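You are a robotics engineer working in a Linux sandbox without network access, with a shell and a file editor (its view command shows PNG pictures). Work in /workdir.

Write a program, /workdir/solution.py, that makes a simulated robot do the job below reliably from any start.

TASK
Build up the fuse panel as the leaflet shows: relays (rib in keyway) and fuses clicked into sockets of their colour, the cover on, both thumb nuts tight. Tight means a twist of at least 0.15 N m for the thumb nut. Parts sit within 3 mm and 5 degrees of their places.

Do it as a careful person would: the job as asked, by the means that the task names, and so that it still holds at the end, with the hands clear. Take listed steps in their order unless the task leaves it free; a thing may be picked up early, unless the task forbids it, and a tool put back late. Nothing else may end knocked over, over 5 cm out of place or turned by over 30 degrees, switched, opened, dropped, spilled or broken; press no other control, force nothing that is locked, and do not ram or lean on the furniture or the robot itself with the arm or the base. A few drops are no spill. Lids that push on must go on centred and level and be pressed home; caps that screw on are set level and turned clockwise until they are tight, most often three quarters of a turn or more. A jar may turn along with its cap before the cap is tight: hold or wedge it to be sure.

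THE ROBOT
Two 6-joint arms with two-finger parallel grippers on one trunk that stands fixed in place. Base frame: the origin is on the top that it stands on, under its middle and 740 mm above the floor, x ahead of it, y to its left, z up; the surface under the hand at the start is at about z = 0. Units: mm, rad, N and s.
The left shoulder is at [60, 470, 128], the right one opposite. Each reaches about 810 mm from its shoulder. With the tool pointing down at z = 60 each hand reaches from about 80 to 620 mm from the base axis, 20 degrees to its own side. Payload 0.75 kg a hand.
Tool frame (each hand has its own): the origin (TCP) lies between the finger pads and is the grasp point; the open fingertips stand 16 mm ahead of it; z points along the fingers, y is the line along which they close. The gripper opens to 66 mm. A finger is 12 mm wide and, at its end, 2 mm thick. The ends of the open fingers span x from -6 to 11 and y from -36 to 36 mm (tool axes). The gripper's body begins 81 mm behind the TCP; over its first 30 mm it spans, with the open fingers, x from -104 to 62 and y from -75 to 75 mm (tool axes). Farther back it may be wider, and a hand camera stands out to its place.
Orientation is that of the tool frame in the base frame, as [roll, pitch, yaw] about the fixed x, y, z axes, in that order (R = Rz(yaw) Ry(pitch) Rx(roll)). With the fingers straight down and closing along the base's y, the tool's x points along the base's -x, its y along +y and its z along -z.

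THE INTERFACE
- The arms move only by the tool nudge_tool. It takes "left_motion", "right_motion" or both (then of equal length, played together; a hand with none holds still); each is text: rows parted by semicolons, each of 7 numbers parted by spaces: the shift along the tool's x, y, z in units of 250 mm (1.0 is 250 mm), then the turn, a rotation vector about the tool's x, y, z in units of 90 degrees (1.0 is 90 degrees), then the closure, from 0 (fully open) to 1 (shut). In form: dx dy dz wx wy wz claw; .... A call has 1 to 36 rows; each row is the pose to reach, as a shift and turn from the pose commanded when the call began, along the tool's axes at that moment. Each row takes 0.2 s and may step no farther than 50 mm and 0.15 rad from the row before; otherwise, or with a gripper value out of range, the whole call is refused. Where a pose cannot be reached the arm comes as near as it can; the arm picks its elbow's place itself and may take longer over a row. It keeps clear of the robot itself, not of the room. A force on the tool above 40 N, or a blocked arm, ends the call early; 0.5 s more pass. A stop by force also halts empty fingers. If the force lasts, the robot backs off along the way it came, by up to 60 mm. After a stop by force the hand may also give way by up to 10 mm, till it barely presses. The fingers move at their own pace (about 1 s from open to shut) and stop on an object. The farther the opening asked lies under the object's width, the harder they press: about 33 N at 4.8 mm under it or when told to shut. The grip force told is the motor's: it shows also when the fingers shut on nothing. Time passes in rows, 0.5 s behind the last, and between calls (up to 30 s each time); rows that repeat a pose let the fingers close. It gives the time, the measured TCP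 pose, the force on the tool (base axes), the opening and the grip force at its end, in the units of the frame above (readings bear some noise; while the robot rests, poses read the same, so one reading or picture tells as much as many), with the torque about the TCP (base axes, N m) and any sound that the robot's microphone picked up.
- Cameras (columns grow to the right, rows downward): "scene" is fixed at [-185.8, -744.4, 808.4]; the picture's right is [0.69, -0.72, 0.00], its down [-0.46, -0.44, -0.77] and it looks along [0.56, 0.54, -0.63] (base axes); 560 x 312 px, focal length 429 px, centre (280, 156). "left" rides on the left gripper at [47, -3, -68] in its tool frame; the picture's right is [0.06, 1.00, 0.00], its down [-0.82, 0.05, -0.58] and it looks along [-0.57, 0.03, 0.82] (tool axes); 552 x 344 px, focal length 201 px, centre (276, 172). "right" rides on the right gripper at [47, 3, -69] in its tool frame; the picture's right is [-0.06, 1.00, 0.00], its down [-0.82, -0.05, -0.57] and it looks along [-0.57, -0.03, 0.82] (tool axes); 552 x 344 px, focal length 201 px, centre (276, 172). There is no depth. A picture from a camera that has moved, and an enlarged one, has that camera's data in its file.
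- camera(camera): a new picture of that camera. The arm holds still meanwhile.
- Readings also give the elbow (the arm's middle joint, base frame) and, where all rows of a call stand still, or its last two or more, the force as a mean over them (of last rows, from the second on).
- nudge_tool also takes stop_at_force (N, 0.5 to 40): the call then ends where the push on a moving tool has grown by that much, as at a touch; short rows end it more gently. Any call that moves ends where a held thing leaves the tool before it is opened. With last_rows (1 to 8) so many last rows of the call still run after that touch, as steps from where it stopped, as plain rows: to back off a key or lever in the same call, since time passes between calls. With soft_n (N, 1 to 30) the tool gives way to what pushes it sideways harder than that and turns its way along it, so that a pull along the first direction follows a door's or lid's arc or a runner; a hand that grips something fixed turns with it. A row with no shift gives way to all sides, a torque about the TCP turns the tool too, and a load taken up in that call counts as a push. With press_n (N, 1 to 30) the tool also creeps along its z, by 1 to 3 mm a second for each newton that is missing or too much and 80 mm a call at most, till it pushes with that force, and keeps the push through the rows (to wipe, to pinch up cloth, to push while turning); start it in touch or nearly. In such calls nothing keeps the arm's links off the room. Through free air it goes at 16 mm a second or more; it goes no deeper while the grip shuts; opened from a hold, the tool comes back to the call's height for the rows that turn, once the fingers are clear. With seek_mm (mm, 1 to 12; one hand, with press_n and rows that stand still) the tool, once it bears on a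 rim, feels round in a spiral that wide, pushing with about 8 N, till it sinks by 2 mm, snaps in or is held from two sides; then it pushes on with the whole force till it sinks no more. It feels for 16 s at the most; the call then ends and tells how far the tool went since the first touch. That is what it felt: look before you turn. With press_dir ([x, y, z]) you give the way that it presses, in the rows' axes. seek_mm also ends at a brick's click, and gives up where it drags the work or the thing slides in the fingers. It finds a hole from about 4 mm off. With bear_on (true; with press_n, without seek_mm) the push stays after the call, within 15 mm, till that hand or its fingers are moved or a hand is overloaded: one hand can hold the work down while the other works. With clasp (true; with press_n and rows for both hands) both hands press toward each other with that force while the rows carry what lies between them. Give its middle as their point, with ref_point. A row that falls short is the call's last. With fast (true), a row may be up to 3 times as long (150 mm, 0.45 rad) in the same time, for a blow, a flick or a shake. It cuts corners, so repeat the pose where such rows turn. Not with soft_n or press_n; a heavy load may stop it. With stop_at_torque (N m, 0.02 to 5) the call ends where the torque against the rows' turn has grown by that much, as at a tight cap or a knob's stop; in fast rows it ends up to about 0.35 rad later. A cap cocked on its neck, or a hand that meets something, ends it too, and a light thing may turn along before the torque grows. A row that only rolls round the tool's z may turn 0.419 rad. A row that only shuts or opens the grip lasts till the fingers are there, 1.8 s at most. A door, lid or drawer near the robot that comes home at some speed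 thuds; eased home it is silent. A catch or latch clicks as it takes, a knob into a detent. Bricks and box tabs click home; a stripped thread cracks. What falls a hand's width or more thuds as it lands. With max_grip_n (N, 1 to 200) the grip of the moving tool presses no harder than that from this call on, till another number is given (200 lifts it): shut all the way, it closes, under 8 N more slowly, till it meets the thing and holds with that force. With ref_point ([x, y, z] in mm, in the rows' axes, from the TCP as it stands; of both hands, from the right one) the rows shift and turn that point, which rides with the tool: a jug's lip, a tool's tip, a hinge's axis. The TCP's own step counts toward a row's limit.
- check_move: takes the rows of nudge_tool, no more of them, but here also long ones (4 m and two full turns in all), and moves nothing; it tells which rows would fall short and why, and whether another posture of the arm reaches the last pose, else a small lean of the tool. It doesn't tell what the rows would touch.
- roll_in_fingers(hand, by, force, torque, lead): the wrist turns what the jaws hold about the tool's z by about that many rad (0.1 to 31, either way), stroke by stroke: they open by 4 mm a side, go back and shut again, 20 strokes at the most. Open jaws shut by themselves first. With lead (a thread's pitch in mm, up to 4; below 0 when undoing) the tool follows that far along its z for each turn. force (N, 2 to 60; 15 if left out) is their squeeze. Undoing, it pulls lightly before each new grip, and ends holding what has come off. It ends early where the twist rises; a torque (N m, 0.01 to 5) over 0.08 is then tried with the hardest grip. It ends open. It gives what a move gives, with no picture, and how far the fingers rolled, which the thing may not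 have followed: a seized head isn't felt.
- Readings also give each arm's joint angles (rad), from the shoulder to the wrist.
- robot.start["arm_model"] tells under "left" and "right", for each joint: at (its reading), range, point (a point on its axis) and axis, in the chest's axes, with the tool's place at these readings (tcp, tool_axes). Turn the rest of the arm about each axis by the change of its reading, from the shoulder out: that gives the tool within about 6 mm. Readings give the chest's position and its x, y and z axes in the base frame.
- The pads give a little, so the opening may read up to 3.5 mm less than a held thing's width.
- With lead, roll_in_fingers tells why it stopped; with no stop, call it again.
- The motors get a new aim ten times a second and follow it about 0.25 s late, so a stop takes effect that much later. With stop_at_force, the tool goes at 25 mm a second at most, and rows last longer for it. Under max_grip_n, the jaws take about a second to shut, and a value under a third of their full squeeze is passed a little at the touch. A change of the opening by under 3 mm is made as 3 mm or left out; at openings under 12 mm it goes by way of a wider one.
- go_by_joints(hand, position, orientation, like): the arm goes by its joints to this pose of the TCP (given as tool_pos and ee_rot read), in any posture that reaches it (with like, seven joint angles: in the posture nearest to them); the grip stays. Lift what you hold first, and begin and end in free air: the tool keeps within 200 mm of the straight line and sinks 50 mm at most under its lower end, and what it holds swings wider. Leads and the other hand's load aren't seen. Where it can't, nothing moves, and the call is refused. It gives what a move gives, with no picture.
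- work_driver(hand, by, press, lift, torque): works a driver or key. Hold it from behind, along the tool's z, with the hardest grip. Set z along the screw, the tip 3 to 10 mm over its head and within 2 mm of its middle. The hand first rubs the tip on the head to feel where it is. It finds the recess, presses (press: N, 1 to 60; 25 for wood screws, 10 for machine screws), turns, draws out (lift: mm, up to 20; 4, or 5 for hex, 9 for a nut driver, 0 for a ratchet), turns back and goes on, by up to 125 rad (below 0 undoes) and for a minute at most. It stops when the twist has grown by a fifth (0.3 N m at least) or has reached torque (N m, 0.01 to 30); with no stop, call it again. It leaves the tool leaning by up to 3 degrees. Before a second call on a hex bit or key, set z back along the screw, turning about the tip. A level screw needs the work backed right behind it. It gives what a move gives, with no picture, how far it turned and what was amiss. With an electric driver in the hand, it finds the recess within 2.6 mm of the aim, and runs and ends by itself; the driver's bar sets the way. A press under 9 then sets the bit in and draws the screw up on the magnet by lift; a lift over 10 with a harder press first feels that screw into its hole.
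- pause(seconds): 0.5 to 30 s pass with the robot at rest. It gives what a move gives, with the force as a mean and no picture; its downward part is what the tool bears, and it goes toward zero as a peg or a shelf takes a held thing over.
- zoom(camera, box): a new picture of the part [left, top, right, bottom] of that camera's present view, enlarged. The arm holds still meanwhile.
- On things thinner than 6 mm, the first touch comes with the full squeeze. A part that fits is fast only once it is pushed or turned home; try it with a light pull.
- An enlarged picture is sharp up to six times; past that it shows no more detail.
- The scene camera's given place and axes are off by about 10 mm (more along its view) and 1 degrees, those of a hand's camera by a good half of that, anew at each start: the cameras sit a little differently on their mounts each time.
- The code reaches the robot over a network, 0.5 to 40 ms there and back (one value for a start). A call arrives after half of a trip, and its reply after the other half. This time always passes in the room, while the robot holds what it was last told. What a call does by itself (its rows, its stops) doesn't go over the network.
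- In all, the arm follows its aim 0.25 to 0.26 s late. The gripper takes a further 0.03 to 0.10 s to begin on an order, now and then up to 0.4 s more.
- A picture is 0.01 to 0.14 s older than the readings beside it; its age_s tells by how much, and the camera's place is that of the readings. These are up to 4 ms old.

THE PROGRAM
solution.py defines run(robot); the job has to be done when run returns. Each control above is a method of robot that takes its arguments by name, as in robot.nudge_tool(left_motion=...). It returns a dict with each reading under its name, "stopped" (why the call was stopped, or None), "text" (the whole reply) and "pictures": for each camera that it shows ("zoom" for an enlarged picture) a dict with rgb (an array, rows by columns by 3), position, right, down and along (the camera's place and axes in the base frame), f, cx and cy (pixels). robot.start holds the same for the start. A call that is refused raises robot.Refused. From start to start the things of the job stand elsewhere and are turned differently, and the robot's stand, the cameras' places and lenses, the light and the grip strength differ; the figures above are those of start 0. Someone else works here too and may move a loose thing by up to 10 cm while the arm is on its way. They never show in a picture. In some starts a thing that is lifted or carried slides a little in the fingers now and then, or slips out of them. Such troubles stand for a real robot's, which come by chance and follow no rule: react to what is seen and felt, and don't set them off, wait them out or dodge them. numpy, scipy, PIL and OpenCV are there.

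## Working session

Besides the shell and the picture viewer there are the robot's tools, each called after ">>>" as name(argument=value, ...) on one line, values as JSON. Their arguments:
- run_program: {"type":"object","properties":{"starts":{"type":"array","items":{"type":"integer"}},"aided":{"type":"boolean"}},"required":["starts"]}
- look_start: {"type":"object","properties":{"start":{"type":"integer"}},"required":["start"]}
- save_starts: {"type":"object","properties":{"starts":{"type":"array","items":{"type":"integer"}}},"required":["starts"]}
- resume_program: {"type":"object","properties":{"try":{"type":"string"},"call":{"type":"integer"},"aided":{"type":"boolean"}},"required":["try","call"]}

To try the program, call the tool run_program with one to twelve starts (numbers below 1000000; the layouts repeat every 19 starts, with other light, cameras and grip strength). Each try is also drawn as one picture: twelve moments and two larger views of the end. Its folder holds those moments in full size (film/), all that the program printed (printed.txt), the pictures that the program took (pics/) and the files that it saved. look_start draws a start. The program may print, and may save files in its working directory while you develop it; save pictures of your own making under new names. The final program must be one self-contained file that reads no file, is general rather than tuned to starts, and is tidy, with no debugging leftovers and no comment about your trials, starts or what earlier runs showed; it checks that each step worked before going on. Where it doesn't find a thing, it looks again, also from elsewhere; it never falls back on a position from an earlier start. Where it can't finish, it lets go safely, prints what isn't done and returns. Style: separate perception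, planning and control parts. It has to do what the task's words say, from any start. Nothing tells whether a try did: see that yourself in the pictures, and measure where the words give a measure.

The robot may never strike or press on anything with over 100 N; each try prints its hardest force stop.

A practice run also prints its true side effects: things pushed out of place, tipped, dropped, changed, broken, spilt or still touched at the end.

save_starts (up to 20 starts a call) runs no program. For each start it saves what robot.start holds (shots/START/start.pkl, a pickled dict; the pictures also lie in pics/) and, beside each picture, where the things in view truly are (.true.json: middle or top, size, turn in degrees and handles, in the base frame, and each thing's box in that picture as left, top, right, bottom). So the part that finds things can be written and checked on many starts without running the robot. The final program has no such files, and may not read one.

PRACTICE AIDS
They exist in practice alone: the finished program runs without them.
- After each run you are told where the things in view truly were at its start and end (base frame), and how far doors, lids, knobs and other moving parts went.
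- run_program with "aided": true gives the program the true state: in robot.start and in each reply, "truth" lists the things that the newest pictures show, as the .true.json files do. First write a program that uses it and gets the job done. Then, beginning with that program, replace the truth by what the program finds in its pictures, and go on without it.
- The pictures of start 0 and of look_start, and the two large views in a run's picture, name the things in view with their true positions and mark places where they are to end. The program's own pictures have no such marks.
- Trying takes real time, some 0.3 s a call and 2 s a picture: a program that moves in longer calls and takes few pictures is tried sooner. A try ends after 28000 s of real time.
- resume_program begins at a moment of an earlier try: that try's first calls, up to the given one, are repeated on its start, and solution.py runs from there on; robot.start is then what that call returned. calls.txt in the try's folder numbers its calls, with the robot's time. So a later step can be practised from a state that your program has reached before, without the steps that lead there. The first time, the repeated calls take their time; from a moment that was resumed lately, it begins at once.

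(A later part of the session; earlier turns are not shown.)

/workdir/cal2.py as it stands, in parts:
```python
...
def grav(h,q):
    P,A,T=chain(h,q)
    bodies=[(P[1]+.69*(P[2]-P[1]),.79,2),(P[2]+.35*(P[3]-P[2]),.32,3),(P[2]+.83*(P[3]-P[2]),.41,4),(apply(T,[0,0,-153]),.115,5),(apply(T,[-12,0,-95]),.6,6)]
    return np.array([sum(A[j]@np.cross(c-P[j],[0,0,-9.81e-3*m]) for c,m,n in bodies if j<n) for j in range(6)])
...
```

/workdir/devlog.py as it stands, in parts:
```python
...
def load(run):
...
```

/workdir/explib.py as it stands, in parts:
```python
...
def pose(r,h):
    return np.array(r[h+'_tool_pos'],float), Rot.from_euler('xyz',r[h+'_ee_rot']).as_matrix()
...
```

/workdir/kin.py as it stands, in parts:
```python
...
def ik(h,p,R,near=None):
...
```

```bash
cd /workdir; cat vis0.py; cat explib.py; cat kin.py; cat devlog.py
```

```text
import numpy as np, cv2
from scipy.spatial.transform import Rotation as Rot
np.set_printoptions(suppress=True,linewidth=200,precision=2,legacy='1.25')
def frame(R=None,p=None):
    T=np.eye(4)
    if R is not None: T[:3,:3]=R
    if p is not None: T[:3,3]=p
    return T
def inv(T): return frame(T[:3,:3].T,-T[:3,:3].T@T[:3,3])
def apply(T,P): return np.asarray(P)@T[:3,:3].T+T[:3,3]
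def twist(v): return frame(cv2.Rodrigues(np.array(v[3:],float))[0],v[:3])
def untwist(T): return np.r_[T[:3,3],Rot.from_matrix(T[:3,:3]).as_rotvec()]
class View:
    def __init__(s,pic):
        s.rgb=pic['rgb'].astype(np.float32); s.f=pic['f']; s.c=np.array([pic['cx'],pic['cy']])-.5
        U,_,V=np.linalg.svd(np.column_stack([pic['right'],pic['down'],pic['along']]))
        s.read=frame(U@V,pic['position']); s.size=np.array(s.rgb.shape[1::-1])
    def pix(s,P): return s.c+s.f*P[...,:2]/np.maximum(P[...,2:],1e-3)
def sample(im,uv):
    uv=uv.astype(np.float32)
    return cv2.remap(im,uv[...,0],uv[...,1],cv2.INTER_LINEAR,borderMode=cv2.BORDER_REPLICATE)
def find_steps(im,uv,n,reach):
    """n points outward; the feature falls outward"""
    k=int(np.ceil(reach.max()))+3
    t=np.arange(-k,k+1.)
    tang=n[:,::-1]*[1,-1]
    prof=sum(sample(im,uv[:,None]+t[None,:,None]*n[:,None]+s*tang[:,None]) for s in (-1.2,0,1.2))/3
    g=(prof[:,:-4]+2*prof[:,1:-3]-2*prof[:,3:-1]-prof[:,4:])/3
    t=t[2:-2]
    w=g*np.exp(-.5*(t/reach[:,None])**2)*(np.abs(t)<=reach[:,None])
    peak=np.zeros(g.shape,bool); peak[:,1:-1]=(g[:,1:-1]>=g[:,:-2])&(g[:,1:-1]>g[:,2:])
    w=w*peak
    i=np.clip(w.argmax(1),1,len(t)-2); r=np.arange(len(uv))
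    a,b,c=g[r,i-1],g[r,i],g[r,i+1]
    off=t[i]+np.clip(.5*(a-c)/np.minimum(a-2*b+c,-1e-6),-.5,.5)
    return off,np.where(w[r,i]>0,b,0)
def measure(view,im,T,P,Tn,Out,reach_mm,least):
    X=apply(T,P); ok=X[:,2]>20
    uv=view.pix(X); t=view.pix(apply(T,P+.1*Tn))-uv; t/=np.linalg.norm(t,axis=1,keepdims=True)+1e-9
    n=t[:,::-1]*[1,-1]; n*=np.where(((view.pix(apply(T,P+.1*Out))-uv)*n).sum(1)<0,-1,1)[:,None]
    ok&=(uv>3).all(1)&(uv<view.size-4).all(1)
    idx=np.flatnonzero(ok)
    if not len(idx): return idx,uv[idx],n[idx],np.zeros(0,bool)
    off,st=find_steps(im,uv[idx],n[idx],np.clip(reach_mm*view.f/X[idx,2],2,60))
    return idx,uv[idx]+off[:,None]*n[idx],n[idx],st>least
def fit(layers,outline,T0,reaches,prior,least):
    T=T0.copy()
    for reach in reaches:
        P,Tn,Out=outline(inv(T)[:3,3]); rows=[]; seen=0
        for view,im in layers:
            idx,uv,n,ok=measure(view,im,T,P,Tn,Out,reach,least); seen+=len(idx)
            ray=np.c_[n,-((uv-view.c)*n).sum(1)/view.f]
            rows.append((P[idx[ok]],ray[ok]/np.linalg.norm(ray[ok],axis=1,keepdims=True),idx[ok]))
        Q,N,I=[np.concatenate(c) for c in zip(*rows)]
        for it in range(4):
            e=(apply(T,Q)*N).sum(1); No=N@T[:3,:3]
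            J=np.c_[No,np.cross(Q,No)]
            s=max(.15,reach/2/(1+it))
            w=1/(1+(e/s)**2)**2/max(s,.3)**2
            H=(J*w[:,None]).T@J
            d=-np.linalg.solve(H+prior,J.T@(w*e)+prior@untwist(inv(T0)@T))
            T=T@twist(d)
    e=(apply(T,Q)*N).sum(1); good=np.abs(e)<.4
    return T,dict(H=H,n=good.sum(),seen=seen,rms=np.sqrt(np.mean(e[good]**2)) if good.any() else 9,Q=Q,N=N,I=I,e=e)
COL=dict(r=['blue','white','purple','white','blue'],m=['blue','orange','yellow','red','yellow','green'],f=['green','red','green','yellow','blue','orange'])
G=dict(xf=-60.77,xm=-23.67,xr=16.13,hl=9.57,hr=10.85,wf=30.73,wr=37.16,pr=43.2,pf=36.)
def labels(g):
    return [(g['x'+k],(i-(len(c)-1)/2)*g['pr' if k=='r' else 'pf'],g['hr' if k=='r' else 'hl']/2,g['wr' if k=='r' else 'wf']/2,col) for k,c in COL.items() for i,col in enumerate(c)]
def label_outline(g):
    P=[];T=[];O=[]
    for x,y,a,b,_ in labels(g):
        for s in (-1,1):
            for u in np.linspace(-.85,.85,8): P.append([x+s*a,y+u*b,0]);T.append([0,1,0]);O.append([s,0,0])
            for u in np.linspace(-.6,.6,4): P.append([x+u*a,y+s*b,0]);T.append([1,0,0]);O.append([0,s,0])
    return np.array(P),np.array(T,float),np.array(O,float)
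def labelness(rgb): return np.minimum(2*rgb.max(2)-rgb.min(2),255)
def draw(view,T,P,scale=2,col=(0,255,255),im=None):
    if im is None: im=cv2.resize(np.clip(view.rgb[:,:,::-1],0,255).astype(np.uint8),None,fx=scale,fy=scale,interpolation=cv2.INTER_CUBIC)
    for u in (view.pix(apply(T,P))+.5)*scale-.5:
        if abs(u).max()<5000: cv2.circle(im,tuple(int(v*16) for v in u),16,col,-1,cv2.LINE_AA,4)
    return im
def box_outline(lo,hi,eye,step=1.5,inner=False):
    lo,hi=np.array(lo,float),np.array(hi,float); P=[];T=[];O=[]
    for k in range(3):
        i,j=(k+1)%3,(k+2)%3
        for si in (-1,1):
            for sj in (-1,1):
                a,b=(lo,hi)[si>0][i],(lo,hi)[sj>0][j]
                if ((eye[i]-a)*si>0)==((eye[j]-b)*sj>0): continue
                n=max(2,int((hi[k]-lo[k])/step)); p=np.zeros((n,3)); p[:,i]=a;p[:,j]=b;p[:,k]=np.linspace(lo[k]+1.2,hi[k]-1.2,n)
                o=np.zeros(3);o[i]=si;o[j]=sj
                P.append(p);T.append(np.tile(np.eye(3)[k],(n,1)));O.append(np.tile(o,(n,1)))
    return np.vstack(P),np.vstack(T),np.vstack(O)
def chroma(rgb): return (rgb+2)/(rgb.sum(-1,keepdims=True)+6)
G=dict(xf=-61.96,xm=-23.84,xr=16.83,hl=10.3,hr=11.22,wf=31.5,wr=38.3,pr=44.4,pf=37.)
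LAB=labels(G); LOUT=label_outline(G)
HUE=dict(blue=(14,29,56),purple=(31,23,45),yellow=(52,44,4),red=(71,15,13),orange=(61,30,9),green=(15,57,28),white=(33,35,32))
TABLE=np.array([.29,.395,.315])
def gains(rgb):
    im=rgb.astype(np.float32); ch=chroma(im)
    m=(ch[...,1]>ch[...,0]+.04)&(ch[...,1]>ch[...,2])&(ch[...,0]>.22)&(im.sum(2)>200)
    return (TABLE/np.median(ch[m],0)).astype(np.float32)
def likeness(rgb,col):
    d=np.linalg.norm(chroma(rgb)-np.array(HUE[col],np.float32)/100,axis=-1)
    if col=='white': return np.clip(1.5-d/.05,0,1)*np.clip((rgb.min(-1)-100)/50,0,1)
    return np.clip(1.6-d/(.07 if col=='purple' else .11),0,1)*np.clip((rgb.max(-1)-40)/40,0,1)
def coarse_panel(view,T,span,turns,scales):
    res=2.; m=np.array([90,140])+span
    X,Y=np.meshgrid(np.arange(-m[0],m[0]+1,res),np.arange(-m[1],m[1]+1,res),indexing='ij')
    C=apply(T,np.stack([X,Y,0*X],-1)); uv=view.pix(C)
    flat=sample(view.rgb,uv)*((uv>0).all(2)&(uv<view.size-1).all(2)&(C[...,2]>10))[...,None]
    maps={}
    for col in HUE:
        k=cv2.blur(likeness(flat,col),(13,4)); maps[col]=k-np.maximum(np.roll(k,6,0),np.roll(k,-6,0))
    n=int(span/res); best=(-1,)
    L=np.array([l[:2] for l in LAB])
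    for a in np.radians(turns):
        for s in scales:
            I=np.round((s*L@np.array([[np.cos(a),np.sin(a)],[-np.sin(a),np.cos(a)]])+m)/res).astype(int)
            S=sum(maps[l[4]][i-n:i+n+1,j-n:j+n+1] for (i,j),l in zip(I,LAB))
            k=np.unravel_index(S.argmax(),S.shape)
            if S[k]>best[0]: best=(S[k],I+k-n)
    obj=[];img=[]
    for (i,j),l in zip(best[1],LAB):
        w=maps[l[4]][max(i-4,0):i+5,max(j-6,0):j+7]
        if w.max()>.35:
            w=np.clip(w-.7*w.max(),0,None); ii,jj=np.indices(w.shape)
            obj.append([l[0],l[1],0]); img.append(view.pix(apply(T,[(max(i-4,0)+(w*ii).sum()/w.sum())*res-m[0],(max(j-6,0)+(w*jj).sum()/w.sum())*res-m[1],0])))
    if len(obj)<6: return None
    obj,img=np.array(obj),np.array(img)
    from scipy.optimize import least_squares
    s=least_squares(lambda x:np.r_[((view.pix(apply(T@twist(x),obj))-img)*T[2,3]/view.f).ravel(),x*[.01,.01,.1,15,15,5]],np.zeros(6),loss='soft_l1')
    return T@twist(s.x)
import numpy as np, time, os, sys
from scipy.spatial.transform import Rotation as Rot
from devlog import Logged
np.set_printoptions(suppress=True,linewidth=200,legacy='1.25')
def pose(r,h):
    return np.array(r[h+'_tool_pos'],float), Rot.from_euler('xyz',r[h+'_ee_rot']).as_matrix()
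def Rz(a): return Rot.from_euler('z',a,degrees=True).as_matrix()
def Ry(a): return Rot.from_euler('y',a,degrees=True).as_matrix()
def Rx(a): return Rot.from_euler('x',a,degrees=True).as_matrix()
DOWN=np.diag([-1.,1,-1])
class A:
    def __init__(s,robot):
        s.robot=Logged(robot); s.r=robot.start; s.cmd={h:pose(s.r,h) for h in ('left','right')}; s.claw={'left':0,'right':0}
    def joints(s,h,p,R):
        s.r=s.robot.go_by_joints(hand=h,position=list(map(float,p)),orientation=list(Rot.from_matrix(R).as_euler('xyz')))
        s.cmd[h]=(np.array(p,float),R); s.robot.note('cmd',h=h,p=p,R=R)
    def move(s,h,p,R,claw=None,step=35,hold=0,quiet=False,**kw):
        p0,R0=s.cmd[h]
        if claw is not None: s.claw[h]=claw
        d=R0.T@(np.array(p)-p0); w=Rot.from_matrix(R0.T@R).as_rotvec()
        n=int(max(1,np.ceil(np.linalg.norm(d)/step),np.ceil(np.linalg.norm(w)/0.13)))
        rows=[' '.join('%.6f'%v for v in [*(d*k/n/250),*(w*k/n/(np.pi/2)),s.claw[h]]) for k in list(range(1,n+1))+[n]*hold]
        s.r=s.robot.nudge_tool(**{h+'_motion':';'.join(rows)},**kw)
        s.cmd[h]=(np.array(p,float),R); s.robot.note('cmd',h=h,p=p,R=R)
        p1,R1=pose(s.r,h)
        if not quiet: print('move',h,np.round(p,1),'err',np.round(p1-p,1),'rot',np.round(np.degrees(Rot.from_matrix(R1@R.T).as_rotvec()),1),s.r['stopped'],s.r[h+'_wrist_force'],s.r[h+'_width'])
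    def zoom(s,c,box): return s.robot.zoom(camera=c,box=[float(b) for b in box])['pictures']['zoom']
    def cam(s,c): return s.robot.camera(camera=c)['pictures'][c]
def proj(pic,P):
    d=np.array(P,float)-pic['position']
    z=d@pic['along']
    return np.array([pic['cx']+pic['f']*(d@pic['right'])/z,pic['cy']+pic['f']*(d@pic['down'])/z])
def zoom_at(a,c,pic,P,k=6):
    H,W=pic['rgb'].shape[:2]
    u,v=proj(pic,P); w,h=W/2/k,H/2/k
    u=np.clip(u,w,W-w); v=np.clip(v,h,H-h)
    return a.zoom(c,[u-w,v-h,u+w,v+h])
from kin import fk,ik,SH
LO=np.array([-3.0,-1.8,.25,-3,.15,-3.0]); HI=np.array([3,1.2,3.0,3,2.15,3.0])
def qpath(a,h,qs,claw=None,hold=0,**kw):
    p0,R0=a.cmd[h]; q0=ik(h,p0,R0); rows=[]
    if claw is not None: a.claw[h]=claw
    for q in qs:
        n=1
        while True:
            P=[fk(h,q0+(q-q0)*k/n) for k in range(n+1)]
            if all(np.linalg.norm(A[0]-B[0])<45 and Rot.from_matrix(A[1].T@B[1]).magnitude()<.14 for A,B in zip(P,P[1:])): break
            n+=1
        rows+=P[1:]; q0=q
    rows+=[rows[-1]]*hold
    for i in range(0,len(rows),36):
        p0,R0=a.cmd[h]
        txt=';'.join(' '.join('%.6f'%v for v in [*(R0.T@(p-p0)/250),*(Rot.from_matrix(R0.T@R).as_rotvec()/(np.pi/2)),a.claw[h]]) for p,R in rows[i:i+36])
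        a.r=a.robot.nudge_tool(**{h+'_motion':txt},**kw); a.cmd[h]=rows[i:i+36][-1]
        if a.r['stopped'] or 'reach' in a.r['text']: print('TROUBLE',a.r['stopped'],[l for l in a.r['text'].split('\n') if 'reach' in l])
    a.robot.note('cmd',h=h,p=a.cmd[h][0],R=a.cmd[h][1])
import numpy as np
from scipy.spatial.transform import Rotation as Rot
def rz(a): c,s=np.cos(a),np.sin(a); return np.array([[c,-s,0],[s,c,0],[0,0,1]])
def ry(a): c,s=np.cos(a),np.sin(a); return np.array([[c,0,s],[0,1,0],[-s,0,c]])
def rx(a): c,s=np.cos(a),np.sin(a); return np.array([[1,0,0],[0,c,-s],[0,s,c]])
L1,OFF,L2,L3=305.9,0.196,300.0,199.75
SH={'left':np.array([60,470,128.]),'right':np.array([60,-470,128.])}
def fk(h,q):
    R1=rz(q[0]); e=SH[h]+R1@ry(q[1]+OFF)[:,2]*L1
    R2=R1@ry(q[1]+q[2]); w=e+R2[:,2]*L2
    R=R2@rz(q[3])@ry(q[4])@rz(q[5])
    return w+R[:,2]*L3,R
def ik(h,p,R,near=None):
    w=np.array(p)-R[:,2]*L3-SH[h]
    q0=np.arctan2(w[1],w[0]); d=np.linalg.norm(w)
    el=np.arccos(np.clip((d*d-L1*L1-L2*L2)/(2*L1*L2),-1,1))
    up=np.arctan2(np.hypot(w[0],w[1]),w[2])-np.arctan2(L2*np.sin(el),L1+L2*np.cos(el))
    q1=up-OFF; q2=el+OFF
    M=(rz(q0)@ry(q1+q2)).T@R
    q4=np.arccos(np.clip(M[2,2],-1,1)); q3=np.arctan2(M[1,2],M[0,2]); q5=np.arctan2(M[2,1],-M[2,0])
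    return np.array([q0,q1,q2,q3,q4,q5])
def qread(r,h):
    q=np.array(r[h+'_joint angles'])[[0,1,3,4,5,6]]
    return q*([-1,1,1,-1,1,-1] if h=='left' else 1)
import pickle, numpy as np, time
class Logged:
    """proxy that records every call"""
    def __init__(s,robot,pics=True):
        s._r=robot; s.start=robot.start; s.Refused=robot.Refused; s._f=open('log.pkl','wb'); s._pics=pics
        s._put('start',{},robot.start)
    def _put(s,name,kw,r):
        if not s._pics: r={k:v for k,v in r.items() if k!='pictures'}
        pickle.dump((name,kw,r),s._f); s._f.flush()
    def note(s,name,**kw): pickle.dump(('#'+name,kw,{}),s._f); s._f.flush()
    def __getattr__(s,name):
        f=getattr(s._r,name)
        def g(**kw):
            r=f(**kw); s._put(name,kw,r); return r
        return g
def load(run):
    import glob
    d=glob.glob(f'/workdir/runs/{int(run):03d}_*')[0]
    out=[]
    with open(d+'/log.pkl','rb') as f:
        while True:
            try: out.append(pickle.load(f))
            except EOFError: break
    return out
```

```bash
cd /workdir; cat cal1.py cal2.py cal3.py; cat solution.py; cat rect.py; cat grid.py; ls runs; ls shots/0 shots/0/pics; cat shots/0/pics/*scene*.true.json | head -c 2500
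```

```text
from vis0 import *
import pickle,sys,kin
from explib import pose
def loadlog(d):
    out=[]
    with open(d+'/log.pkl','rb') as f:
        while True:
            try: out.append(pickle.load(f))
            except EOFError: return out
for s,P0 in ((0,[275,-50]),(2,[280,40]),(29,[260,-60])):
    L=loadlog(f'runs/008_start{s}'); gn={h:gains(L[0][2]['pictures'][h]['rgb']) for h in ('left','right')}; D=[]
    for i,(n,kw,r) in enumerate(L):
        if n!='#view': continue
        h=kw['h']; vs=[View(L[i+1][2]['pictures'][h]),View(L[i+2][2]['pictures']['zoom'])]
        for v in vs: v.rgb*=gn[h]
        T=inv(vs[0].read)@frame(p=P0+[34])
        T=coarse_panel(vs[0],T,70,range(-9,10,3),[.85,.92,1,1.08,1.16])
        if T is None: continue
        lay=[(v,labelness(v.rgb)) for v in vs]
        T,f=fit(lay,lambda e:LOUT,T,[4,3,1.5,1,.6],np.eye(6)*1e-5,25)
        if f['n']<200 or f['n']<.4*f['seen']: continue
        rd=L[i-1][2]; cmd=L[i-2][1]
        D.append(dict(h=h,T=T,H=f['H'],n=f['n'],rms=f['rms'],cam=vs[1].read,tool=frame(pose(rd,h)[1],pose(rd,h)[0]),q=kin.ik(h,*pose(rd,h)),qj=kin.qread(rd,h),qc=kin.ik(h,cmd['p'],cmd['R']),F=rd[h+'_wrist_force'],M=rd[h+'_ft_torque'],i=i))
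    print(s,len(D),np.median([d['n'] for d in D]),np.median([d['rms'] for d in D]),np.median([(d['cam']@d['T'])[:3,3] for d in D],0))
    pickle.dump(D,open(f'tmp/cal{s}.pkl','wb'))
from vis0 import *
import pickle,kin
from kin import *
from scipy.optimize import least_squares
def chain(h,q):
    R1=rz(q[0]); s=SH[h]; e=s+R1@ry(q[1]+OFF)[:,2]*L1
    R2=R1@ry(q[1]+q[2]); w=e+R2[:,2]*L2; R3=R2@rz(q[3]); R=R3@ry(q[4])@rz(q[5])
    return np.array([s,s,e,w,w,w]),np.array([[0,0,1],R1[:,1],R1[:,1],R2[:,2],R3[:,1],R[:,2]]),frame(R,w+R[:,2]*L3)
def grav(h,q):
    P,A,T=chain(h,q)
    bodies=[(P[1]+.69*(P[2]-P[1]),.79,2),(P[2]+.35*(P[3]-P[2]),.32,3),(P[2]+.83*(P[3]-P[2]),.41,4),(apply(T,[0,0,-153]),.115,5),(apply(T,[-12,0,-95]),.6,6)]
    return np.array([sum(A[j]@np.cross(c-P[j],[0,0,-9.81e-3*m]) for c,m,n in bodies if j<n) for j in range(6)])
if __name__=='__main__':
  for s in (0,2,29):
    D=pickle.load(open(f'tmp/cal{s}.pkl','rb'))
    for d in D:
        d['g']=grav(d['h'],d['q']); d['mount']=inv(d['tool'])@d['cam']
    for name,feats in [('off',[]),('grav',['g']),('grav+sign',['g','s']),('grav+cmd',['g','c']),('all',['g','s','c'])]:
        nf=len(feats); K=6+6+6*nf
        def F(d,f): return {'g':d['g']/[1,5,3,.5,.5,.1],'s':np.tanh(d['g']/.03),'c':(d['qc']-d['q']+[0,.011,.008,0,0,0])/.01}[f]
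        def model(x,d):
            y=x[3+K*(d['h']=='right'):][:K]
            dq=y[6:12]+sum(y[12+6*i:18+6*i]*F(d,f) for i,f in enumerate(feats))
            return chain(d['h'],d['q']+dq*1e-3)[2]@d['mount']@twist(y[:6]*[1,1,1,1e-3,1e-3,1e-3])
        def err(x):
            P=frame(rz(x[2]*1e-3),[x[0],x[1],34])
            return np.array([untwist(inv(model(x,d))@P@inv(d['T']))*[1,1,1,300,300,300] for d in D])
        x=np.r_[np.median([(d['cam']@d['T'])[:2,3] for d in D],0),0,np.zeros(2*K)]
        r=least_squares(lambda x:np.r_[err(x).ravel(),x[3:]*.02],x,loss='soft_l1',max_nfev=15); e=err(r.x)
        print(s,name,r.x[:3],'mm',np.median(abs(e[:,:3]),0)*1.5,'deg',np.median(abs(e[:,3:]),0)*1.5*57.3/300)
        if name in('all','grav+sign'): print(r.x[3:3+K].reshape(-1,6).round(0).tolist(),'\n',r.x[3+K:].reshape(-1,6).round(0).tolist())
from cal2 import *
def gn(f,x,sig,it=6):
    for k in range(it):
        r=f(x); J=np.array([(f(x+np.eye(len(x))[i]*1e-2)-r)/1e-2 for i in range(len(x))]).T
        w=1/(1+(r/max(.5,20/3**k))**2)/.3**2
        x=x-np.linalg.solve((J*w[:,None]).T@J+np.diag(sig**-2.),J.T@(w*r)+x/sig**2)
    return x
for s in (0,2,29):
    D=pickle.load(open(f'tmp/cal{s}.pkl','rb'))
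    D=[d for d in D if d['n']>380]
    for d in D: d['mount']=inv(d['tool'])@d['cam']; d['g']=grav(d['h'],d['q'])
    for name in ('off','scale','base+scale','scale+g','scale+s','scale+c'):
        K=21
        def model(x,d):
            y=x[4+K*(d['h']=='right'):][:K]
            ft={'g':d['g']/[1,5,3,.5,.5,.1],'s':np.tanh(d['g']/.03),'c':(d['qc']-d['q']+[0,.011,.008,0,0,0])/.01}.get(name[-1] if name[-2]=='+' else '',0)
            dq=y[6:12]+y[15:21]*ft
            return frame(p=y[12:15]*('base' in name))@chain(d['h'],d['q']+dq*1e-3)[2]@d['mount']@twist(y[:6]*[1,1,1,1e-3,1e-3,1e-3])
        def err(x):
            P=frame(rz(x[2]*1e-3),[x[0],x[1],34]); E=[]
            for d in D:
                T=d['T'].copy(); 
                if 'scale' in name: T[:3,3]*=1+x[3]*1e-3
                A=inv(model(x,d))@P
                E.append(np.r_[A[:3,3]-T[:3,3],cv2.Rodrigues(A[:3,:3]@T[:3,:3].T)[0].ravel()*100])
            return np.array(E)
        x=np.r_[np.median([(d['cam']@d['T'])[:2,3] for d in D],0),0,0,np.zeros(2*K)]
        x=gn(lambda x:err(x).ravel(),x,np.r_[1e4,1e4,1e3,30,np.tile([6]*3+[12]*3+[40]*6+[3]*3+[15]*6,2)]); e=err(x)
        print(s,len(D),name,x[:4],'mm',np.median(abs(e[:,:3]),0)*1.5,'deg',np.median(abs(e[:,3:]),0)*1.5*57.3/100,'max',abs(e[:,:3]).max().round(1))
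        if name in('scale','scale+g'): print('   ',x[4:4+K].round(0).astype(int).tolist(),x[4+K:].round(0).astype(int).tolist())
import sys; sys.path.insert(0,'/workdir')
from explib import *
def run(robot):
    a=A(robot)
    park={'left':[260,480,260],'right':[300,-480,260]}
    for h in park: a.joints(h,park[h],DOWN)
    rng=np.random.default_rng(1)
    for h in park:
        sg=1 if h=='left' else -1; n=0
        while n<45:
            p=np.array([rng.uniform(150,430),sg*rng.uniform(-120,400),rng.uniform(165,260)])
            yaw=rng.uniform(-180,180); R=Rz(yaw)@DOWN@Ry(rng.uniform(-45,45))@Rx(rng.uniform(-15,15))
            q=ik(h,p,R)
            if (q<LO).any() or (q>HI).any() or abs(q[3])>1.4: continue
            pts=[p+R@v for v in ([-110,0,-100],[0,0,-200],[0,75,-90],[0,-75,-90])]
            if max(x[0] for x in pts)>450 or min(x[0] for x in pts)<110: continue
            c=R.T@(np.array([275,-20,34])-p)-[47,0,-68]
            al=c@[-.57,0,.82]; u=c[1]/al*201; v=c@[-.82,0,-.58]/al*201
            if al<0 or abs(u)>90 or v>-35 or v<-130: continue
            qpath(a,h,[q]); a.r=a.robot.pause(seconds=1.5)
            a.robot.note('view',h=h); a.cam(h); a.zoom(h,[138,0,414,172]); n+=1
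        qpath(a,h,[ik(h,park[h],DOWN)])
from vis0 import *
import pickle
def rect(views,T,origin,ax,ay,rx,ry,s,grid=5):
    a=np.arange(rx[0],rx[1],1/s); b=np.arange(ry[0],ry[1],1/s)
    P=np.array(origin)+a[None,:,None]*np.array(ax)+b[:,None,None]*np.array(ay)
    out=np.zeros(P.shape,np.float32)
    for v in views:
        uv=v.pix(apply(T,P)); ok=(uv>-.6).all(2)&(uv<v.size-.4).all(2)
        out[ok]=sample(v.rgb,uv)[ok]
    im=(255*(out/255)**.6).astype(np.uint8)[:,:,::-1].copy()
    for t in range(int(np.ceil(rx[0]/grid))*grid,int(rx[1]),grid):
        u=int(round((t-rx[0])*s)); cv2.line(im,(u,0),(u,8),(0,255,255)); im[::6,min(u,im.shape[1]-1)]=(0,255,255); cv2.putText(im,str(t),(u-8,20),0,.35,(0,255,255))
    for t in range(int(np.ceil(ry[0]/grid))*grid,int(ry[1]),grid):
        u=int(round((t-ry[0])*s)); cv2.line(im,(0,u),(8,u),(0,255,255)); im[min(u,im.shape[0]-1),::6]=(0,255,255); cv2.putText(im,str(t),(10,u+4),0,.35,(0,255,255))
    return im
if __name__=='__main__':
    M=pickle.load(open('tmp/mos.pkl','rb')); g,Ts=pickle.load(open('tmp/geo3.pkl','rb'))
    ims=[]
    for i in (1,2):
        print(inv(Ts[i])[:3,3])
        ims.append(rect([View(t) for t in M[i]['tiles']],Ts[i],[0,0,3],[0,1,0],[1,0,0],(-30,40),(-57,62),10))
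    cv2.imwrite('tmp/g.png',np.hstack(ims))
import sys, cv2, numpy as np
# usage: grid.py out cols scale files...
out,cols,scale=sys.argv[1],int(sys.argv[2]),float(sys.argv[3])
ims=[]
for f in sys.argv[4:]:
    im=cv2.imread(f)
    im=cv2.resize(im,None,fx=scale,fy=scale,interpolation=cv2.INTER_CUBIC if scale>1 else cv2.INTER_AREA)
    cv2.putText(im,f.split('/')[-1][:-4],(3,14),0,0.5,(0,255,255),1)
    ims.append(im)
H=max(i.shape[0] for i in ims);W=max(i.shape[1] for i in ims)
ims=[cv2.copyMakeBorder(i,0,H-i.shape[0],0,W-i.shape[1],cv2.BORDER_CONSTANT) for i in ims]
while len(ims)%cols: ims.append(np.zeros_like(ims[0]))
cv2.imwrite(out,np.vstack([np.hstack(ims[i:i+cols]) for i in range(0,len(ims),cols)]))
002_start17
003_start0
004_start0
005_start0
006_start0
007_start0
008_start0
008_start2
008_start29
shots/0:
pics
start.pkl

shots/0/pics:
000_left.json
000_left.png
000_left.true.json
000_right.json
000_right.png
000_right.true.json
000_scene.json
000_scene.png
000_scene.true.json
{"time_s": 0.0, "things": [{"name": "panel cover", "centre": [345.0, -480.0, 29.0], "size": [280.0, 158.0, 57.0], "yaw": 135.0, "tilt": 0, "foot_top_z": [0.0, 57.0], "box": [290, 242, 432, 312]}, {"name": "blue relay", "centre": [440.0, 61.0, 14.0], "size": [28.0, 31.0, 36.0], "yaw": -157.0, "tilt": 90, "foot_top_z": [0.0, 28.0], "box": [221, 143, 231, 157]}, {"name": "white relay", "centre": [333.0, 409.0, 14.0], "size": [28.0, 31.0, 36.0], "yaw": -95.0, "tilt": 90, "foot_top_z": [0.0, 28.0], "box": [125, 112, 139, 124]}, {"name": "purple relay", "centre": [432.0, 435.0, 14.0], "size": [28.0, 31.0, 36.0], "yaw": 84.0, "tilt": 90, "foot_top_z": [0.0, 28.0], "box": [148, 99, 161, 111]}, {"name": "white relay", "centre": [546.0, 190.0, 14.0], "size": [28.0, 31.0, 36.0], "yaw": -4.0, "tilt":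 90, "foot_top_z": [0.0, 28.0], "box": [220, 114, 231, 126]}, {"name": "blue relay", "centre": [569.0, 351.0, 14.0], "size": [28.0, 31.0, 36.0], "yaw": 121.0, "tilt": 90, "foot_top_z": [0.0, 28.0], "box": [196, 93, 207, 104]}, {"name": "yellow blade fuse", "centre": [421.0, 130.0, 5.0], "size": [29.0, 9.0, 34.0], "yaw": 63.0, "tilt": 90, "foot_top_z": [0.0, 9.0], "box": [202, 142, 214, 150]}, {"name": "red blade fuse", "centre": [489.0, 251.0, 5.0], "size": [29.0, 9.0, 34.0], "yaw": -48.0, "tilt": 90, "foot_top_z": [0.0, 9.0], "box": [196, 118, 206, 126]}, {"name": "yellow blade fuse", "centre": [168.0, -71.0, 5.0], "size": [29.0, 9.0, 34.0], "yaw": -118.0, "tilt": 90, "foot_top_z": [0.0, 9.0], "box": [170, 220, 185, 232]}, {"name": "orange blade fuse", "centre": [402.0, -1.0, 5.0], "size": [29.0, 9.0, 34.0], "yaw": -36.0, "tilt": 90, "foot_top_z": [0.0, 9.0]}, {"name": "blue blade fuse", "centre": [124.0, 177.0, 5.0], "size": [29.0, 9.0, 34.0], "yaw": 108.0, "tilt": 90, "foot_top_z": [0.0, 9.0], "box": [103, 180, 119, 191]}, {"name": "orange blade fuse", "centre": [407.0, -103.0, 5.0], "size": [29.0, 9.0, 34.0], "yaw": -48.0, "tilt": 90, "foot_top_z": [0.0, 9.0]}, {"name": "blue blade fuse", "centre": [268.0, 113.0, 9.0], "size": [29.0, 9.0, 34.0], "yaw": -178.0, "tilt": 106, "foot_top_z": [0.0, 18.0], "box": [161, 166, 173, 174]}, {"name": "yellow blade fuse", "centre": [162.0, 84.0, 5.0], "size": [29.0, 9.0, 34.0], "yaw": 104.0, "tilt": 90, "foot_top_z": [0.0, 9.0], "box": [134, 189, 150, 201]}, {"name": "green blade fuse", "centre": [162.0, 301.0, 5.0], "size": [29.0, 9.0, 34.0], "yaw": 10.0, "tilt": 90, "foot_top_z": [0.0, 9.0], "box": [94, 155, 109, 165]}, {"name": "
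```

View /workdir/start0/pics/000_scene.png

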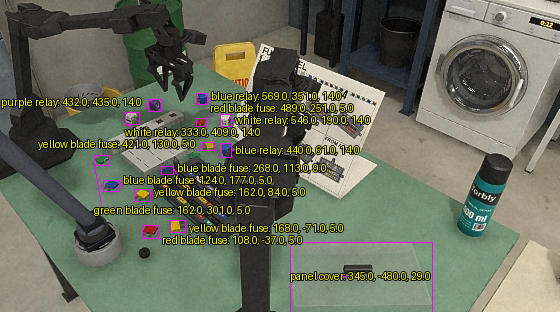

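View /workdir/start0/pics/000_left.png

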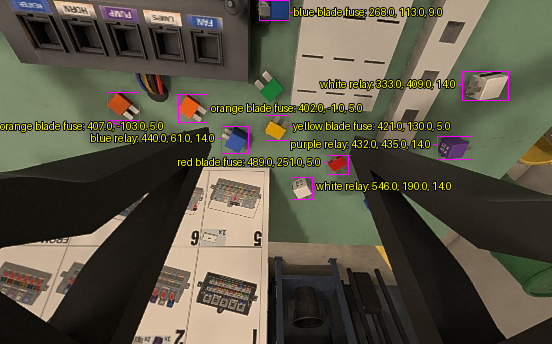

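View /workdir/start0/pics/000_right.png

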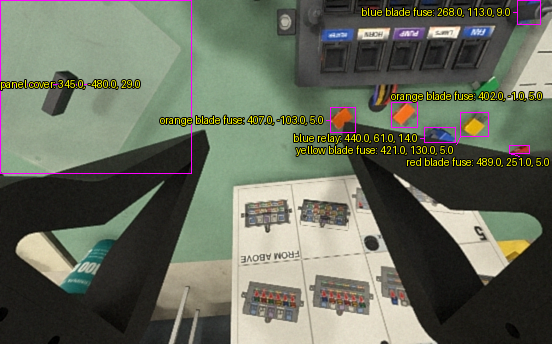

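```bash
cd /workdir; cat > fr1.py <<'E'
from cal2 import *
from explib import pose
def loadlog(d):
    out=[]
    with open(d+'/log.pkl','rb') as f:
        while True:
            try: out.append(pickle.load(f))
            except EOFError: return out
for s in (0,2,29):
    L=loadlog(f'runs/008_start{s}')
    if s==0:
        for n,kw,r in L[5:14]:
            if n=='zoom': print({k:v for k,v in r['pictures']['zoom'].items() if k!='rgb'})
            if n=='pause': print(r['text'], r['left_tool_pos'], r['left_ee_rot'])
    for h in ('left','right'):
        rows=[];prev=None
        for i,(n,kw,r) in enumerate(L):
            if n!='#view' or kw['h']!=h: continue
            cmd=L[i-2][1]; qc=kin.ik(h,cmd['p'],cmd['R']); q=kin.ik(h,*pose(L[i-1][2],h)); q0=kin.ik(h,*pose(L[i-3][2],h))
            if prev is not None: rows.append((q-qc,np.sign(qc-prev),grav(h,q),abs(qc-prev),q-q0,q0-qc))
            prev=qc
        E,S,Gv,D,C,E0=map(np.array,zip(*rows))
        print(s,h,'creep',np.round(np.mean(C*S,0)*1e3,1))
        for j in range(6):
            m=D[:,j]>.05
            A=np.c_[np.ones(m.sum()),Gv[m,j],S[m,j],S[m,j]*abs(Gv[m,j])] if j in(1,2) else np.c_[np.ones(m.sum()),Gv[m,j],S[m,j]]
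            c=np.linalg.lstsq(A,E[m,j]*1e3,rcond=None)[0]; print('  ',j,c,'res %.1f'%np.std(A@c-E[m,j]*1e3),'g %.2f..%.2f'%(Gv[:,j].min(),Gv[:,j].max()))
E
python3 fr1.py
```

```text
time_s: 8.9
left_tool_pos: [205.6, 17.6, 228.2]
left_ee_rot: [-2.892, 0.007, 1.761]
left_wrist_force: [-2.6, 5.1, -1.8]
left_mean force: [-2.51, 5.08, -2.46]
left_ft_torque: [-0.06, -0.05, 0.04]
left_width: 66.0
left_grasp_force: 0.1
left_joint angles: [1.157, 0.463, 0.0, 0.935, 0.251, 1.787, -0.176]
left_elbow: [135.0, 299.4, 370.2]
right_tool_pos: [301.6, -480.0, 256.3]
right_ee_rot: [3.14, -0.011, -3.138]
right_wrist_force: [3.0, 1.0, 1.0]
right_mean force: [2.18, 0.07, 0.94]
right_ft_torque: [-0.03, -0.07, 0.0]
right_width: 66.0
right_grasp_force: 0.1
right_joint angles: [-0.042, -0.377, 0.0, 1.857, 0.002, 1.672, -0.045]
right_elbow: [5.0, -468.0, 428.9]
chest position: [-0.0, -0.1, 128.0]
chest axes: [[1.0, 0.0, 0.0], [0.0, 1.0, 0.0], [0.0, 0.0, 1.0]] [205.6, 17.6, 228.2] [-2.892, 0.007, 1.761]
{'position': array([210.8,  66.5, 294.2]), 'right': array([ 0.94,  0.24, -0.25]), 'down': array([ 0.34, -0.76,  0.55]), 'along': array([-0.06, -0.6 , -0.8 ]), 'f': 401.6, 'cx': 276.0, 'cy': 344.0, 'age_s': 0.021}
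time_s: 13.9
left_tool_pos: [205.8, 6.2, 202.2]
left_ee_rot: [3.141, 0.023, -3.002]
left_wrist_force: [1.4, -3.7, 1.1]
left_mean force: [1.49, -3.72, 2.02]
left_ft_torque: [0.07, 0.05, 0.0]
left_width: 66.0
left_grasp_force: 0.0
left_joint angles: [1.276, 0.461, 0.0, 1.004, -0.023, 1.672, 1.412]
left_elbow: [114.0, 291.1, 370.0]
right_tool_pos: [300.9, -479.9, 256.1]
right_ee_rot: [3.14, -0.012, -3.138]
right_wrist_force: [1.1, 0.4, 0.8]
right_mean force: [1.77, -0.01, 0.48]
right_ft_torque: [0.0, -0.08, -0.01]
right_width: 66.0
right_grasp_force: 0.0
right_joint angles: [-0.042, -0.377, 0.0, 1.859, 0.002, 1.672, -0.045]
right_elbow: [5.0, -468.0, 428.9]
chest position: [-0.0, -0.1, 128.0]
chest axes: [[1.0, 0.0, 0.0], [0.0, 1.0, 0.0], [0.0, 0.0, 1.0]] [205.8, 6.2, 202.2] [3.141, 0.023, -3.002]
0 left creep [0.2 1.6 3.  1.3 2.  0.6]
   0 [-0.06  0.   -2.46] res 2.3 g 0.00..0.00
   1 [-3.18  3.32 -6.26 -0.92] res 2.4 g 1.19..8.46
   2 [-61.95  19.69  66.05 -20.53] res 4.5 g 3.22..3.80
   3 [-0.78 13.1  -2.71] res 2.3 g -0.22..0.42
   4 [ 1.    7.45 -1.66] res 4.5 g -0.07..0.40
   5 [  0.1  124.42  -3.43] res 3.5 g -0.02..0.01
0 right creep [0.4 1.5 3.3 1.8 1.3 1.1]
   0 [-0.12  0.   -1.4 ] res 2.8 g 0.00..0.00
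   1 [ 4.59  1.89 -1.42 -1.81] res 3.9 g 0.41..8.40
   2 [ 51.93 -12.3  -39.91   9.24] res 5.9 g 3.14..3.71
   3 [ 0.06 12.88 -2.78] res 2.9 g -0.47..0.28
   4 [-0.63  8.53 -3.55] res 4.8 g -0.18..0.26
   5 [ 0.1  44.51 -3.86] res 3.9 g -0.02..0.02
2 left creep [0.4 1.6 3.6 1.9 1.6 1.2]
   0 [-0.76  0.   -0.86] res 2.3 g 0.00..0.00
   1 [-4.18  3.67 -9.43 -0.45] res 3.0 g 1.21..8.47
   2 [-83.35  25.16  95.24 -28.72] res 4.9 g 3.21..3.80
   3 [ 0.82  8.92 -2.32] res 2.8 g -0.23..0.42
   4 [ 2.73 -2.32 -2.63] res 4.5 g -0.07..0.39
   5 [-0.64 48.42 -3.04] res 3.1 g -0.02..0.02
2 right creep [0.4 1.9 3.2 2.2 1.3 1.8]
   0 [ 0.81  0.   -1.54] res 2.9 g 0.00..0.00
   1 [ 2.92  2.2  -2.94 -1.49] res 4.0 g 0.39..8.43
   2 [  2.11   1.77 -10.85   1.36] res 6.8 g 3.14..3.71
   3 [ 0.21 13.74 -1.92] res 2.3 g -0.47..0.28
   4 [ 0.09 -7.39 -3.34] res 4.5 g -0.18..0.26
   5 [  -0.02 -131.76   -2.73] res 2.7 g -0.02..0.02
29 left creep [0.3 1.7 2.7 1.3 1.1 1.8]
   0 [-0.67  0.   -2.53] res 2.8 g 0.00..0.00
   1 [ 7.36  1.7  -2.64 -1.18] res 4.5 g 1.24..8.45
   2 [40.11 -9.61 -4.21 -0.27] res 6.3 g 3.23..3.80
   3 [ 0.25  9.71 -2.94] res 2.5 g -0.22..0.42
   4 [ 2.24 -2.48 -2.6 ] res 3.8 g -0.07..0.40
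   5 [ -0.99 -71.71  -3.96] res 3.4 g -0.02..0.02
29 right creep [0.3 1.7 3.1 1.9 1.6 1.3]
   0 [ 1.25  0.   -1.29] res 3.8 g 0.00..0.00
   1 [ 5.43  1.86  4.37 -2.98] res 4.0 g 0.34..8.39
   2 [ 28.95  -5.42 -42.69   9.79] res 7.1 g 3.14..3.71
   3 [-0.95  8.88 -3.16] res 2.3 g -0.47..0.28
   4 [-0.94 -3.06 -3.72] res 5.4 g -0.18..0.27
   5 [  1.62 170.25  -3.79] res 3.9 g -0.02..0.02
```

```bash
cd /workdir; cat > fr2.py <<'E'
from cal2 import *
from explib import pose
import devlog
L=devlog.load(6)
print(repr(L[0][2]['pictures']['left']['position'].tolist()),L[0][2]['pictures']['left']['right'].tolist(), type(L[0][2]['left_tool_pos']), L[0][2]['left_ee_rot'], list(L[0][2].keys()))
out=[]
for i,(n,kw,r) in enumerate(L):
    if n=='#cmd':
        h=kw['h']; out.append((h,kin.ik(h,kw['p'],kw['R']),kin.ik(h,*pose(L[i-1][2],h))))
print(len(out))
for k in range(1,min(len(out),70)):
    h,c,q=out[k]; print(k,np.round((c-out[k-1][1])*1e3).astype(int),np.round((q-out[k-1][2])*1e3,1),np.round((q-c)*1e3).astype(int))
E
python3 fr2.py
```

```text
[283.4, 121.9, 310.5] [-0.0555, 0.9984, 0.0127] <class 'list'> [3.128, -0.011, 3.138] ['stopped', 'text', 'time_s', 'left_tool_pos', 'left_ee_rot', 'left_wrist_force', 'left_ft_torque', 'left_width', 'left_grasp_force', 'left_joint angles', 'left_elbow', 'right_tool_pos', 'right_ee_rot', 'right_wrist_force', 'right_ft_torque', 'right_width', 'right_grasp_force', 'right_joint angles', 'right_elbow', 'chest position', 'chest axes', 'pictures', 'arm_model']
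211
1 [1255  275 -293    0   18 1255] [1257.   285.5 -296.6    0.1   21.9 1251.6] [-3 26 -4  0  6 -3]
2 [-106  358  -77 -108  466  726] [ -98.9  337.   -61.3 -111.2  458.5  719.5] [ 4  6 12 -3 -2 -9]
3 [   0    0    0    0    0 1571] [  -1.4    0.5   -1.1    3.2   -2.4 1579.2] [ 2  6 11  0 -4 -1]
4 [    0     0     0     0     0 -4712] [ 0.7  0.4 -0.4 -1.6  0.3 30. ] [   3    6   10   -2   -4 4742]
5 [ 306 -203  180  108 -724 2617] [-1.3 -0.5  0.  -0.5 -0.4  2.5] [-305  209 -169 -110  720 2128]
6 [-4  4 -5  0  1 -4] [-2.2 -0.1  0.1 -1.3  4.   0.4] [-303  205 -164 -111  722 2132]
7 [-4  4 -5  0  1 -4] [-1.9 -0.3  0.1 -0.8  2.2  1. ] [-301  200 -159 -112  723 2137]
8 [-4  4 -5  0  1 -4] [ 0.8 -0.4  0.5 -1.4  0.8 -0.8] [-296  196 -153 -114  722 2140]
9 [-4  4 -5  0  1 -4] [-0.5  0.8  4.1 -0.6  1.1 -0.6] [-293  193 -143 -114  722 2143]
10 [-4  4 -6  0  2 -4] [-1.1 -2.5  3.3  0.8 -0.6  1.1] [-290  186 -134 -114  720 2148]
11 [-4  4 -6  0  2 -4] [ 0.1 -8.4  8.8 -1.2  0.5 -0.6] [-286  174 -120 -115  719 2152]
12 [-4  4 -6  0  2 -4] [-0.5 -4.1  0.2  0.7  1.9 -0.3] [-282  166 -114 -114  719 2155]
13 [-4  4 -6  0  2 -4] [-0.6 -7.7  6.1 -0.5  1.5 -0.8] [-279  154 -102 -115  719 2158]
14 [-4  4 -6  0  2 -4] [ 0.3 -7.6  4.3  0.2  2.3  0.1] [-275  142  -92 -114  720 2162]
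15 [-4  4 -6  0  2 -4] [-0.3 -3.1  1.6  1.3  1.6  1.7] [-271  135  -85 -113  720 2168]
16 [-4  4 -6  0  2 -4] [-0.4 -6.   5.6 -0.5  2.3 -0.7] [-268  125  -73 -114  720 2171]
17 [-4  4 -6  0  2 -4] [ 0.1 -6.9  6.7  0.1  0.2  0.1] [-264  114  -61 -114  719 2175]
18 [ 4 -4  6  0 -2  4] [-0.1 -0.5  0.5 -0.   0.1 -0.1] [-268  118  -66 -114  720 2171]
19 [ 4 -4  6  0 -2  4] [ 0.  -0.1 -0.2 -0.   0.3 -0. ] [-272  122  -72 -114  722 2167]
20 [ 4 -4  6  0 -2  4] [-0.1  0.2 -0.6 -0.1  0.4 -0.2] [-276  126  -79 -114  724 2163]
21 [ 4 -4  6  0 -2  4] [ 0.8  1.1 -6.5 -1.4 -0.6 -0.3] [-279  131  -91 -115  725 2159]
22 [ 4 -4  6  0 -2  4] [-0.8  4.3 -1.9  1.6 -0.3  0.3] [-283  139  -98 -114  727 2155]
23 [ 4 -4  6  0 -2  4] [-0.5  3.7 -1.6 -0.3 -2.2 -0.3] [-288  147 -106 -114  726 2151]
24 [ 4 -4  6  0 -2  4] [ 0.5  8.3 -9.3  0.4  1.   0.5] [-291  160 -120 -113  729 2148]
25 [ 4 -4  6  0 -2  4] [ 0.3  6.1 -2.6 -1.4 -1.7 -1.7] [-295  170 -129 -115  729 2142]
26 [ 4 -4  5  0 -1  4] [-0.5  3.8 -1.5 -0.2 -2.4 -0.2] [-299  177 -136 -115  728 2138]
27 [ 4 -4  5  0 -1  4] [-0.2  7.4 -6.7 -0.1 -0.7 -0.2] [-303  189 -148 -115  728 2134]
28 [ 4 -4  5  0 -1  4] [ 0.7  5.7 -5.4  0.6 -0.2  0.8] [-306  198 -158 -115  730 2131]
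29 [ 4 -4  5  0 -1  4] [-0.2  5.3 -2.5  0.  -2.9  0.2] [-311  208 -166 -115  728 2127]
30 [ 3  5 -7  0  2  3] [-0.5  2.2 -3.7 -0.3 -0.5 -0.5] [-314  205 -163 -115  726 2124]
31 [ 3  5 -7  0  2  3] [-3.1  1.9 -0.6 -2.6  0.4 -3.5] [-320  201 -156 -117  724 2117]
32 [ 3  5 -7  0  2  3] [-5.6 -0.9  0.4 -4.5 -0.1 -6.2] [-329  195 -149 -122  722 2108]
33 [ 3  5 -7  0  2  3] [-4.6  0.4 -3.9 -2.3 -0.9 -4.5] [-336  190 -145 -124  719 2101]
34 [ 3  5 -7  0  2  3] [-4.1 -0.3  0.4 -4.  -0.8 -5.6] [-343  185 -138 -128  716 2092]
35 [ 3  5 -7  0  2  3] [-5.1  1.  -2.3 -3.3  0.8 -4.7] [-351  181 -133 -131  715 2085]
36 [ 3  5 -7  0  2  3] [-4.5  0.8 -0.6 -4.9  1.1 -5.7] [-358  176 -126 -136  714 2076]
37 [ 3  5 -7  0  2  3] [-3.8  0.6 -3.1 -2.  -0.9 -3.1] [-365  171 -122 -138  711 2070]
38 [ 3  5 -7  0  2  3] [-4.4  1.2 -0.7 -3.5 -0.1 -4.8] [-372  167 -115 -142  709 2062]
39 [ 3  5 -8  0  2  3] [-5.5  0.3 -1.1 -3.   1.1 -6.3] [-380  162 -108 -145  708 2053]
40 [ 3  5 -8  0  2  3] [-4.   1.4 -2.8 -4.5 -1.4 -6.5] [-387  158 -104 -149  704 2044]
41 [ 3  5 -8  0  2  3] [-4.4  1.8 -2.5 -3.1  2.2 -4.2] [-394  155  -98 -152  704 2037]
42 [-3 -5  8  0 -2 -3] [ 0.6 -1.1  0.8 -1.2 -1.9 -0.8] [-391  159 -105 -154  704 2039]
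43 [-3 -5  8  0 -2 -3] [ 2.5  1.7 -2.1  3.5  1.   4.8] [-386  166 -115 -150  708 2047]
44 [-3 -5  8  0 -2 -3] [ 5.5 -0.3  0.5  3.2  0.5  5.5] [-378  171 -122 -147  710 2055]
45 [-3 -5  7  0 -2 -3] [ 2.  -0.3 -0.1  1.8 -1.3  2.4] [-373  176 -130 -145  711 2060]
46 [-3 -5  7  0 -2 -3] [ 4.5  0.5 -0.7  5.1  1.2  7.1] [-366  182 -138 -140  714 2070]
47 [-3 -5  7  0 -2 -3] [ 4.2  0.3  0.7  1.1 -0.6  3.7] [-359  188 -145 -139  716 2077]
48 [-3 -5  7  0 -2 -3] [ 6.5  0.  -1.4  5.9  0.2  6.1] [-349  193 -153 -133  718 2086]
49 [-3 -5  7  0 -2 -3] [ 3.   1.1  1.3  2.2 -0.   3.3] [-343  199 -159 -131  720 2092]
50 [-3 -5  7  0 -2 -3] [ 5.1 -1.9  3.3  4.1 -0.8  5.8] [-335  202 -163 -127  721 2101]
51 [-3 -5  7  0 -2 -3] [ 4.5  0.9 -0.4  3.6  0.   5. ] [-328  209 -171 -123  723 2109]
52 [-3 -5  7  0 -2 -3] [3.5 0.2 0.4 4.3 0.  6.1] [-321  214 -177 -119  725 2118]
53 [-3 -5  7  0 -2 -3] [ 4.  -0.5  1.2  3.2 -0.2  4.5] [-314  219 -183 -116  727 2125]
54 [ 0 -1 -5  0  6  0] [ 1.3  0.1 -0.2  1.   0.2  1.4] [-313  220 -179 -115  721 2126]
55 [ 0 -1 -5  0  6  0] [ 0.   0.9 -6.6 -0.6  7.7 -1. ] [-313  222 -180 -115  722 2125]
56 [ 0 -1 -5  0  6  0] [ 0.7  0.  -6.4 -0.4  4.5  1.2] [-312  224 -182 -116  721 2127]
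57 [ 0 -1 -5  0  6  0] [-0.4  2.  -8.3 -0.8  6.2 -1.3] [-313  227 -185 -116  720 2125]
58 [ 0 -1 -5  0  6  0] [ -0.5   4.2 -13.1   0.6   9.    0.5] [-313  232 -193 -116  723 2126]
59 [ 0 -1 -5  0  6  0] [  0.9   4.2 -13.1   0.1   8.9  -0.2] [-312  238 -201 -116  726 2126]
60 [ 0 -1 -5  0  6  0] [ -0.1   2.5 -10.7   0.4   6.2   0.2] [-313  242 -206 -115  726 2126]
61 [ 0 -1 -5  0  6  0] [  1.    4.5 -11.5   0.3   7.1   0.2] [-311  247 -213 -115  726 2126]
62 [ 0 -1 -5  0  6  0] [ 2.   3.  -8.2  0.2  7.3  0.2] [-309  251 -216 -115  727 2126]
63 [ 0 -1 -5  0  6  0] [  1.8   6.9 -13.3  -2.2   6.3  -1.3] [-308  259 -224 -117  727 2125]
64 [ 0 -1 -5  0  6  0] [-1.1  3.  -9.1  0.2  6.2  0.2] [-309  263 -227 -117  727 2125]
65 [ 0 -1 -5  0  6  0] [  0.7   3.3 -10.7   0.    7.4  -0.2] [-308  267 -233 -117  728 2125]
66 [ 0  1  5  0 -6  0] [-0.1 -0.4 -0.3  0.1 -1.3  0.1] [-308  266 -238 -117  733 2125]
67 [ 0  1  5  0 -6  0] [-0.2  0.5  6.9  0.2 -5.4  0.6] [-308  266 -237 -116  734 2126]
68 [ 0  1  5  0 -6  0] [ 0.3 -0.6  8.4 -1.  -5.9 -1.2] [-308  264 -234 -117  735 2125]
69 [ 0  1  5  0 -6  0] [ 0.4  0.1 12.3  2.2 -7.3  1.6] [-308  263 -227 -115  734 2126]
```

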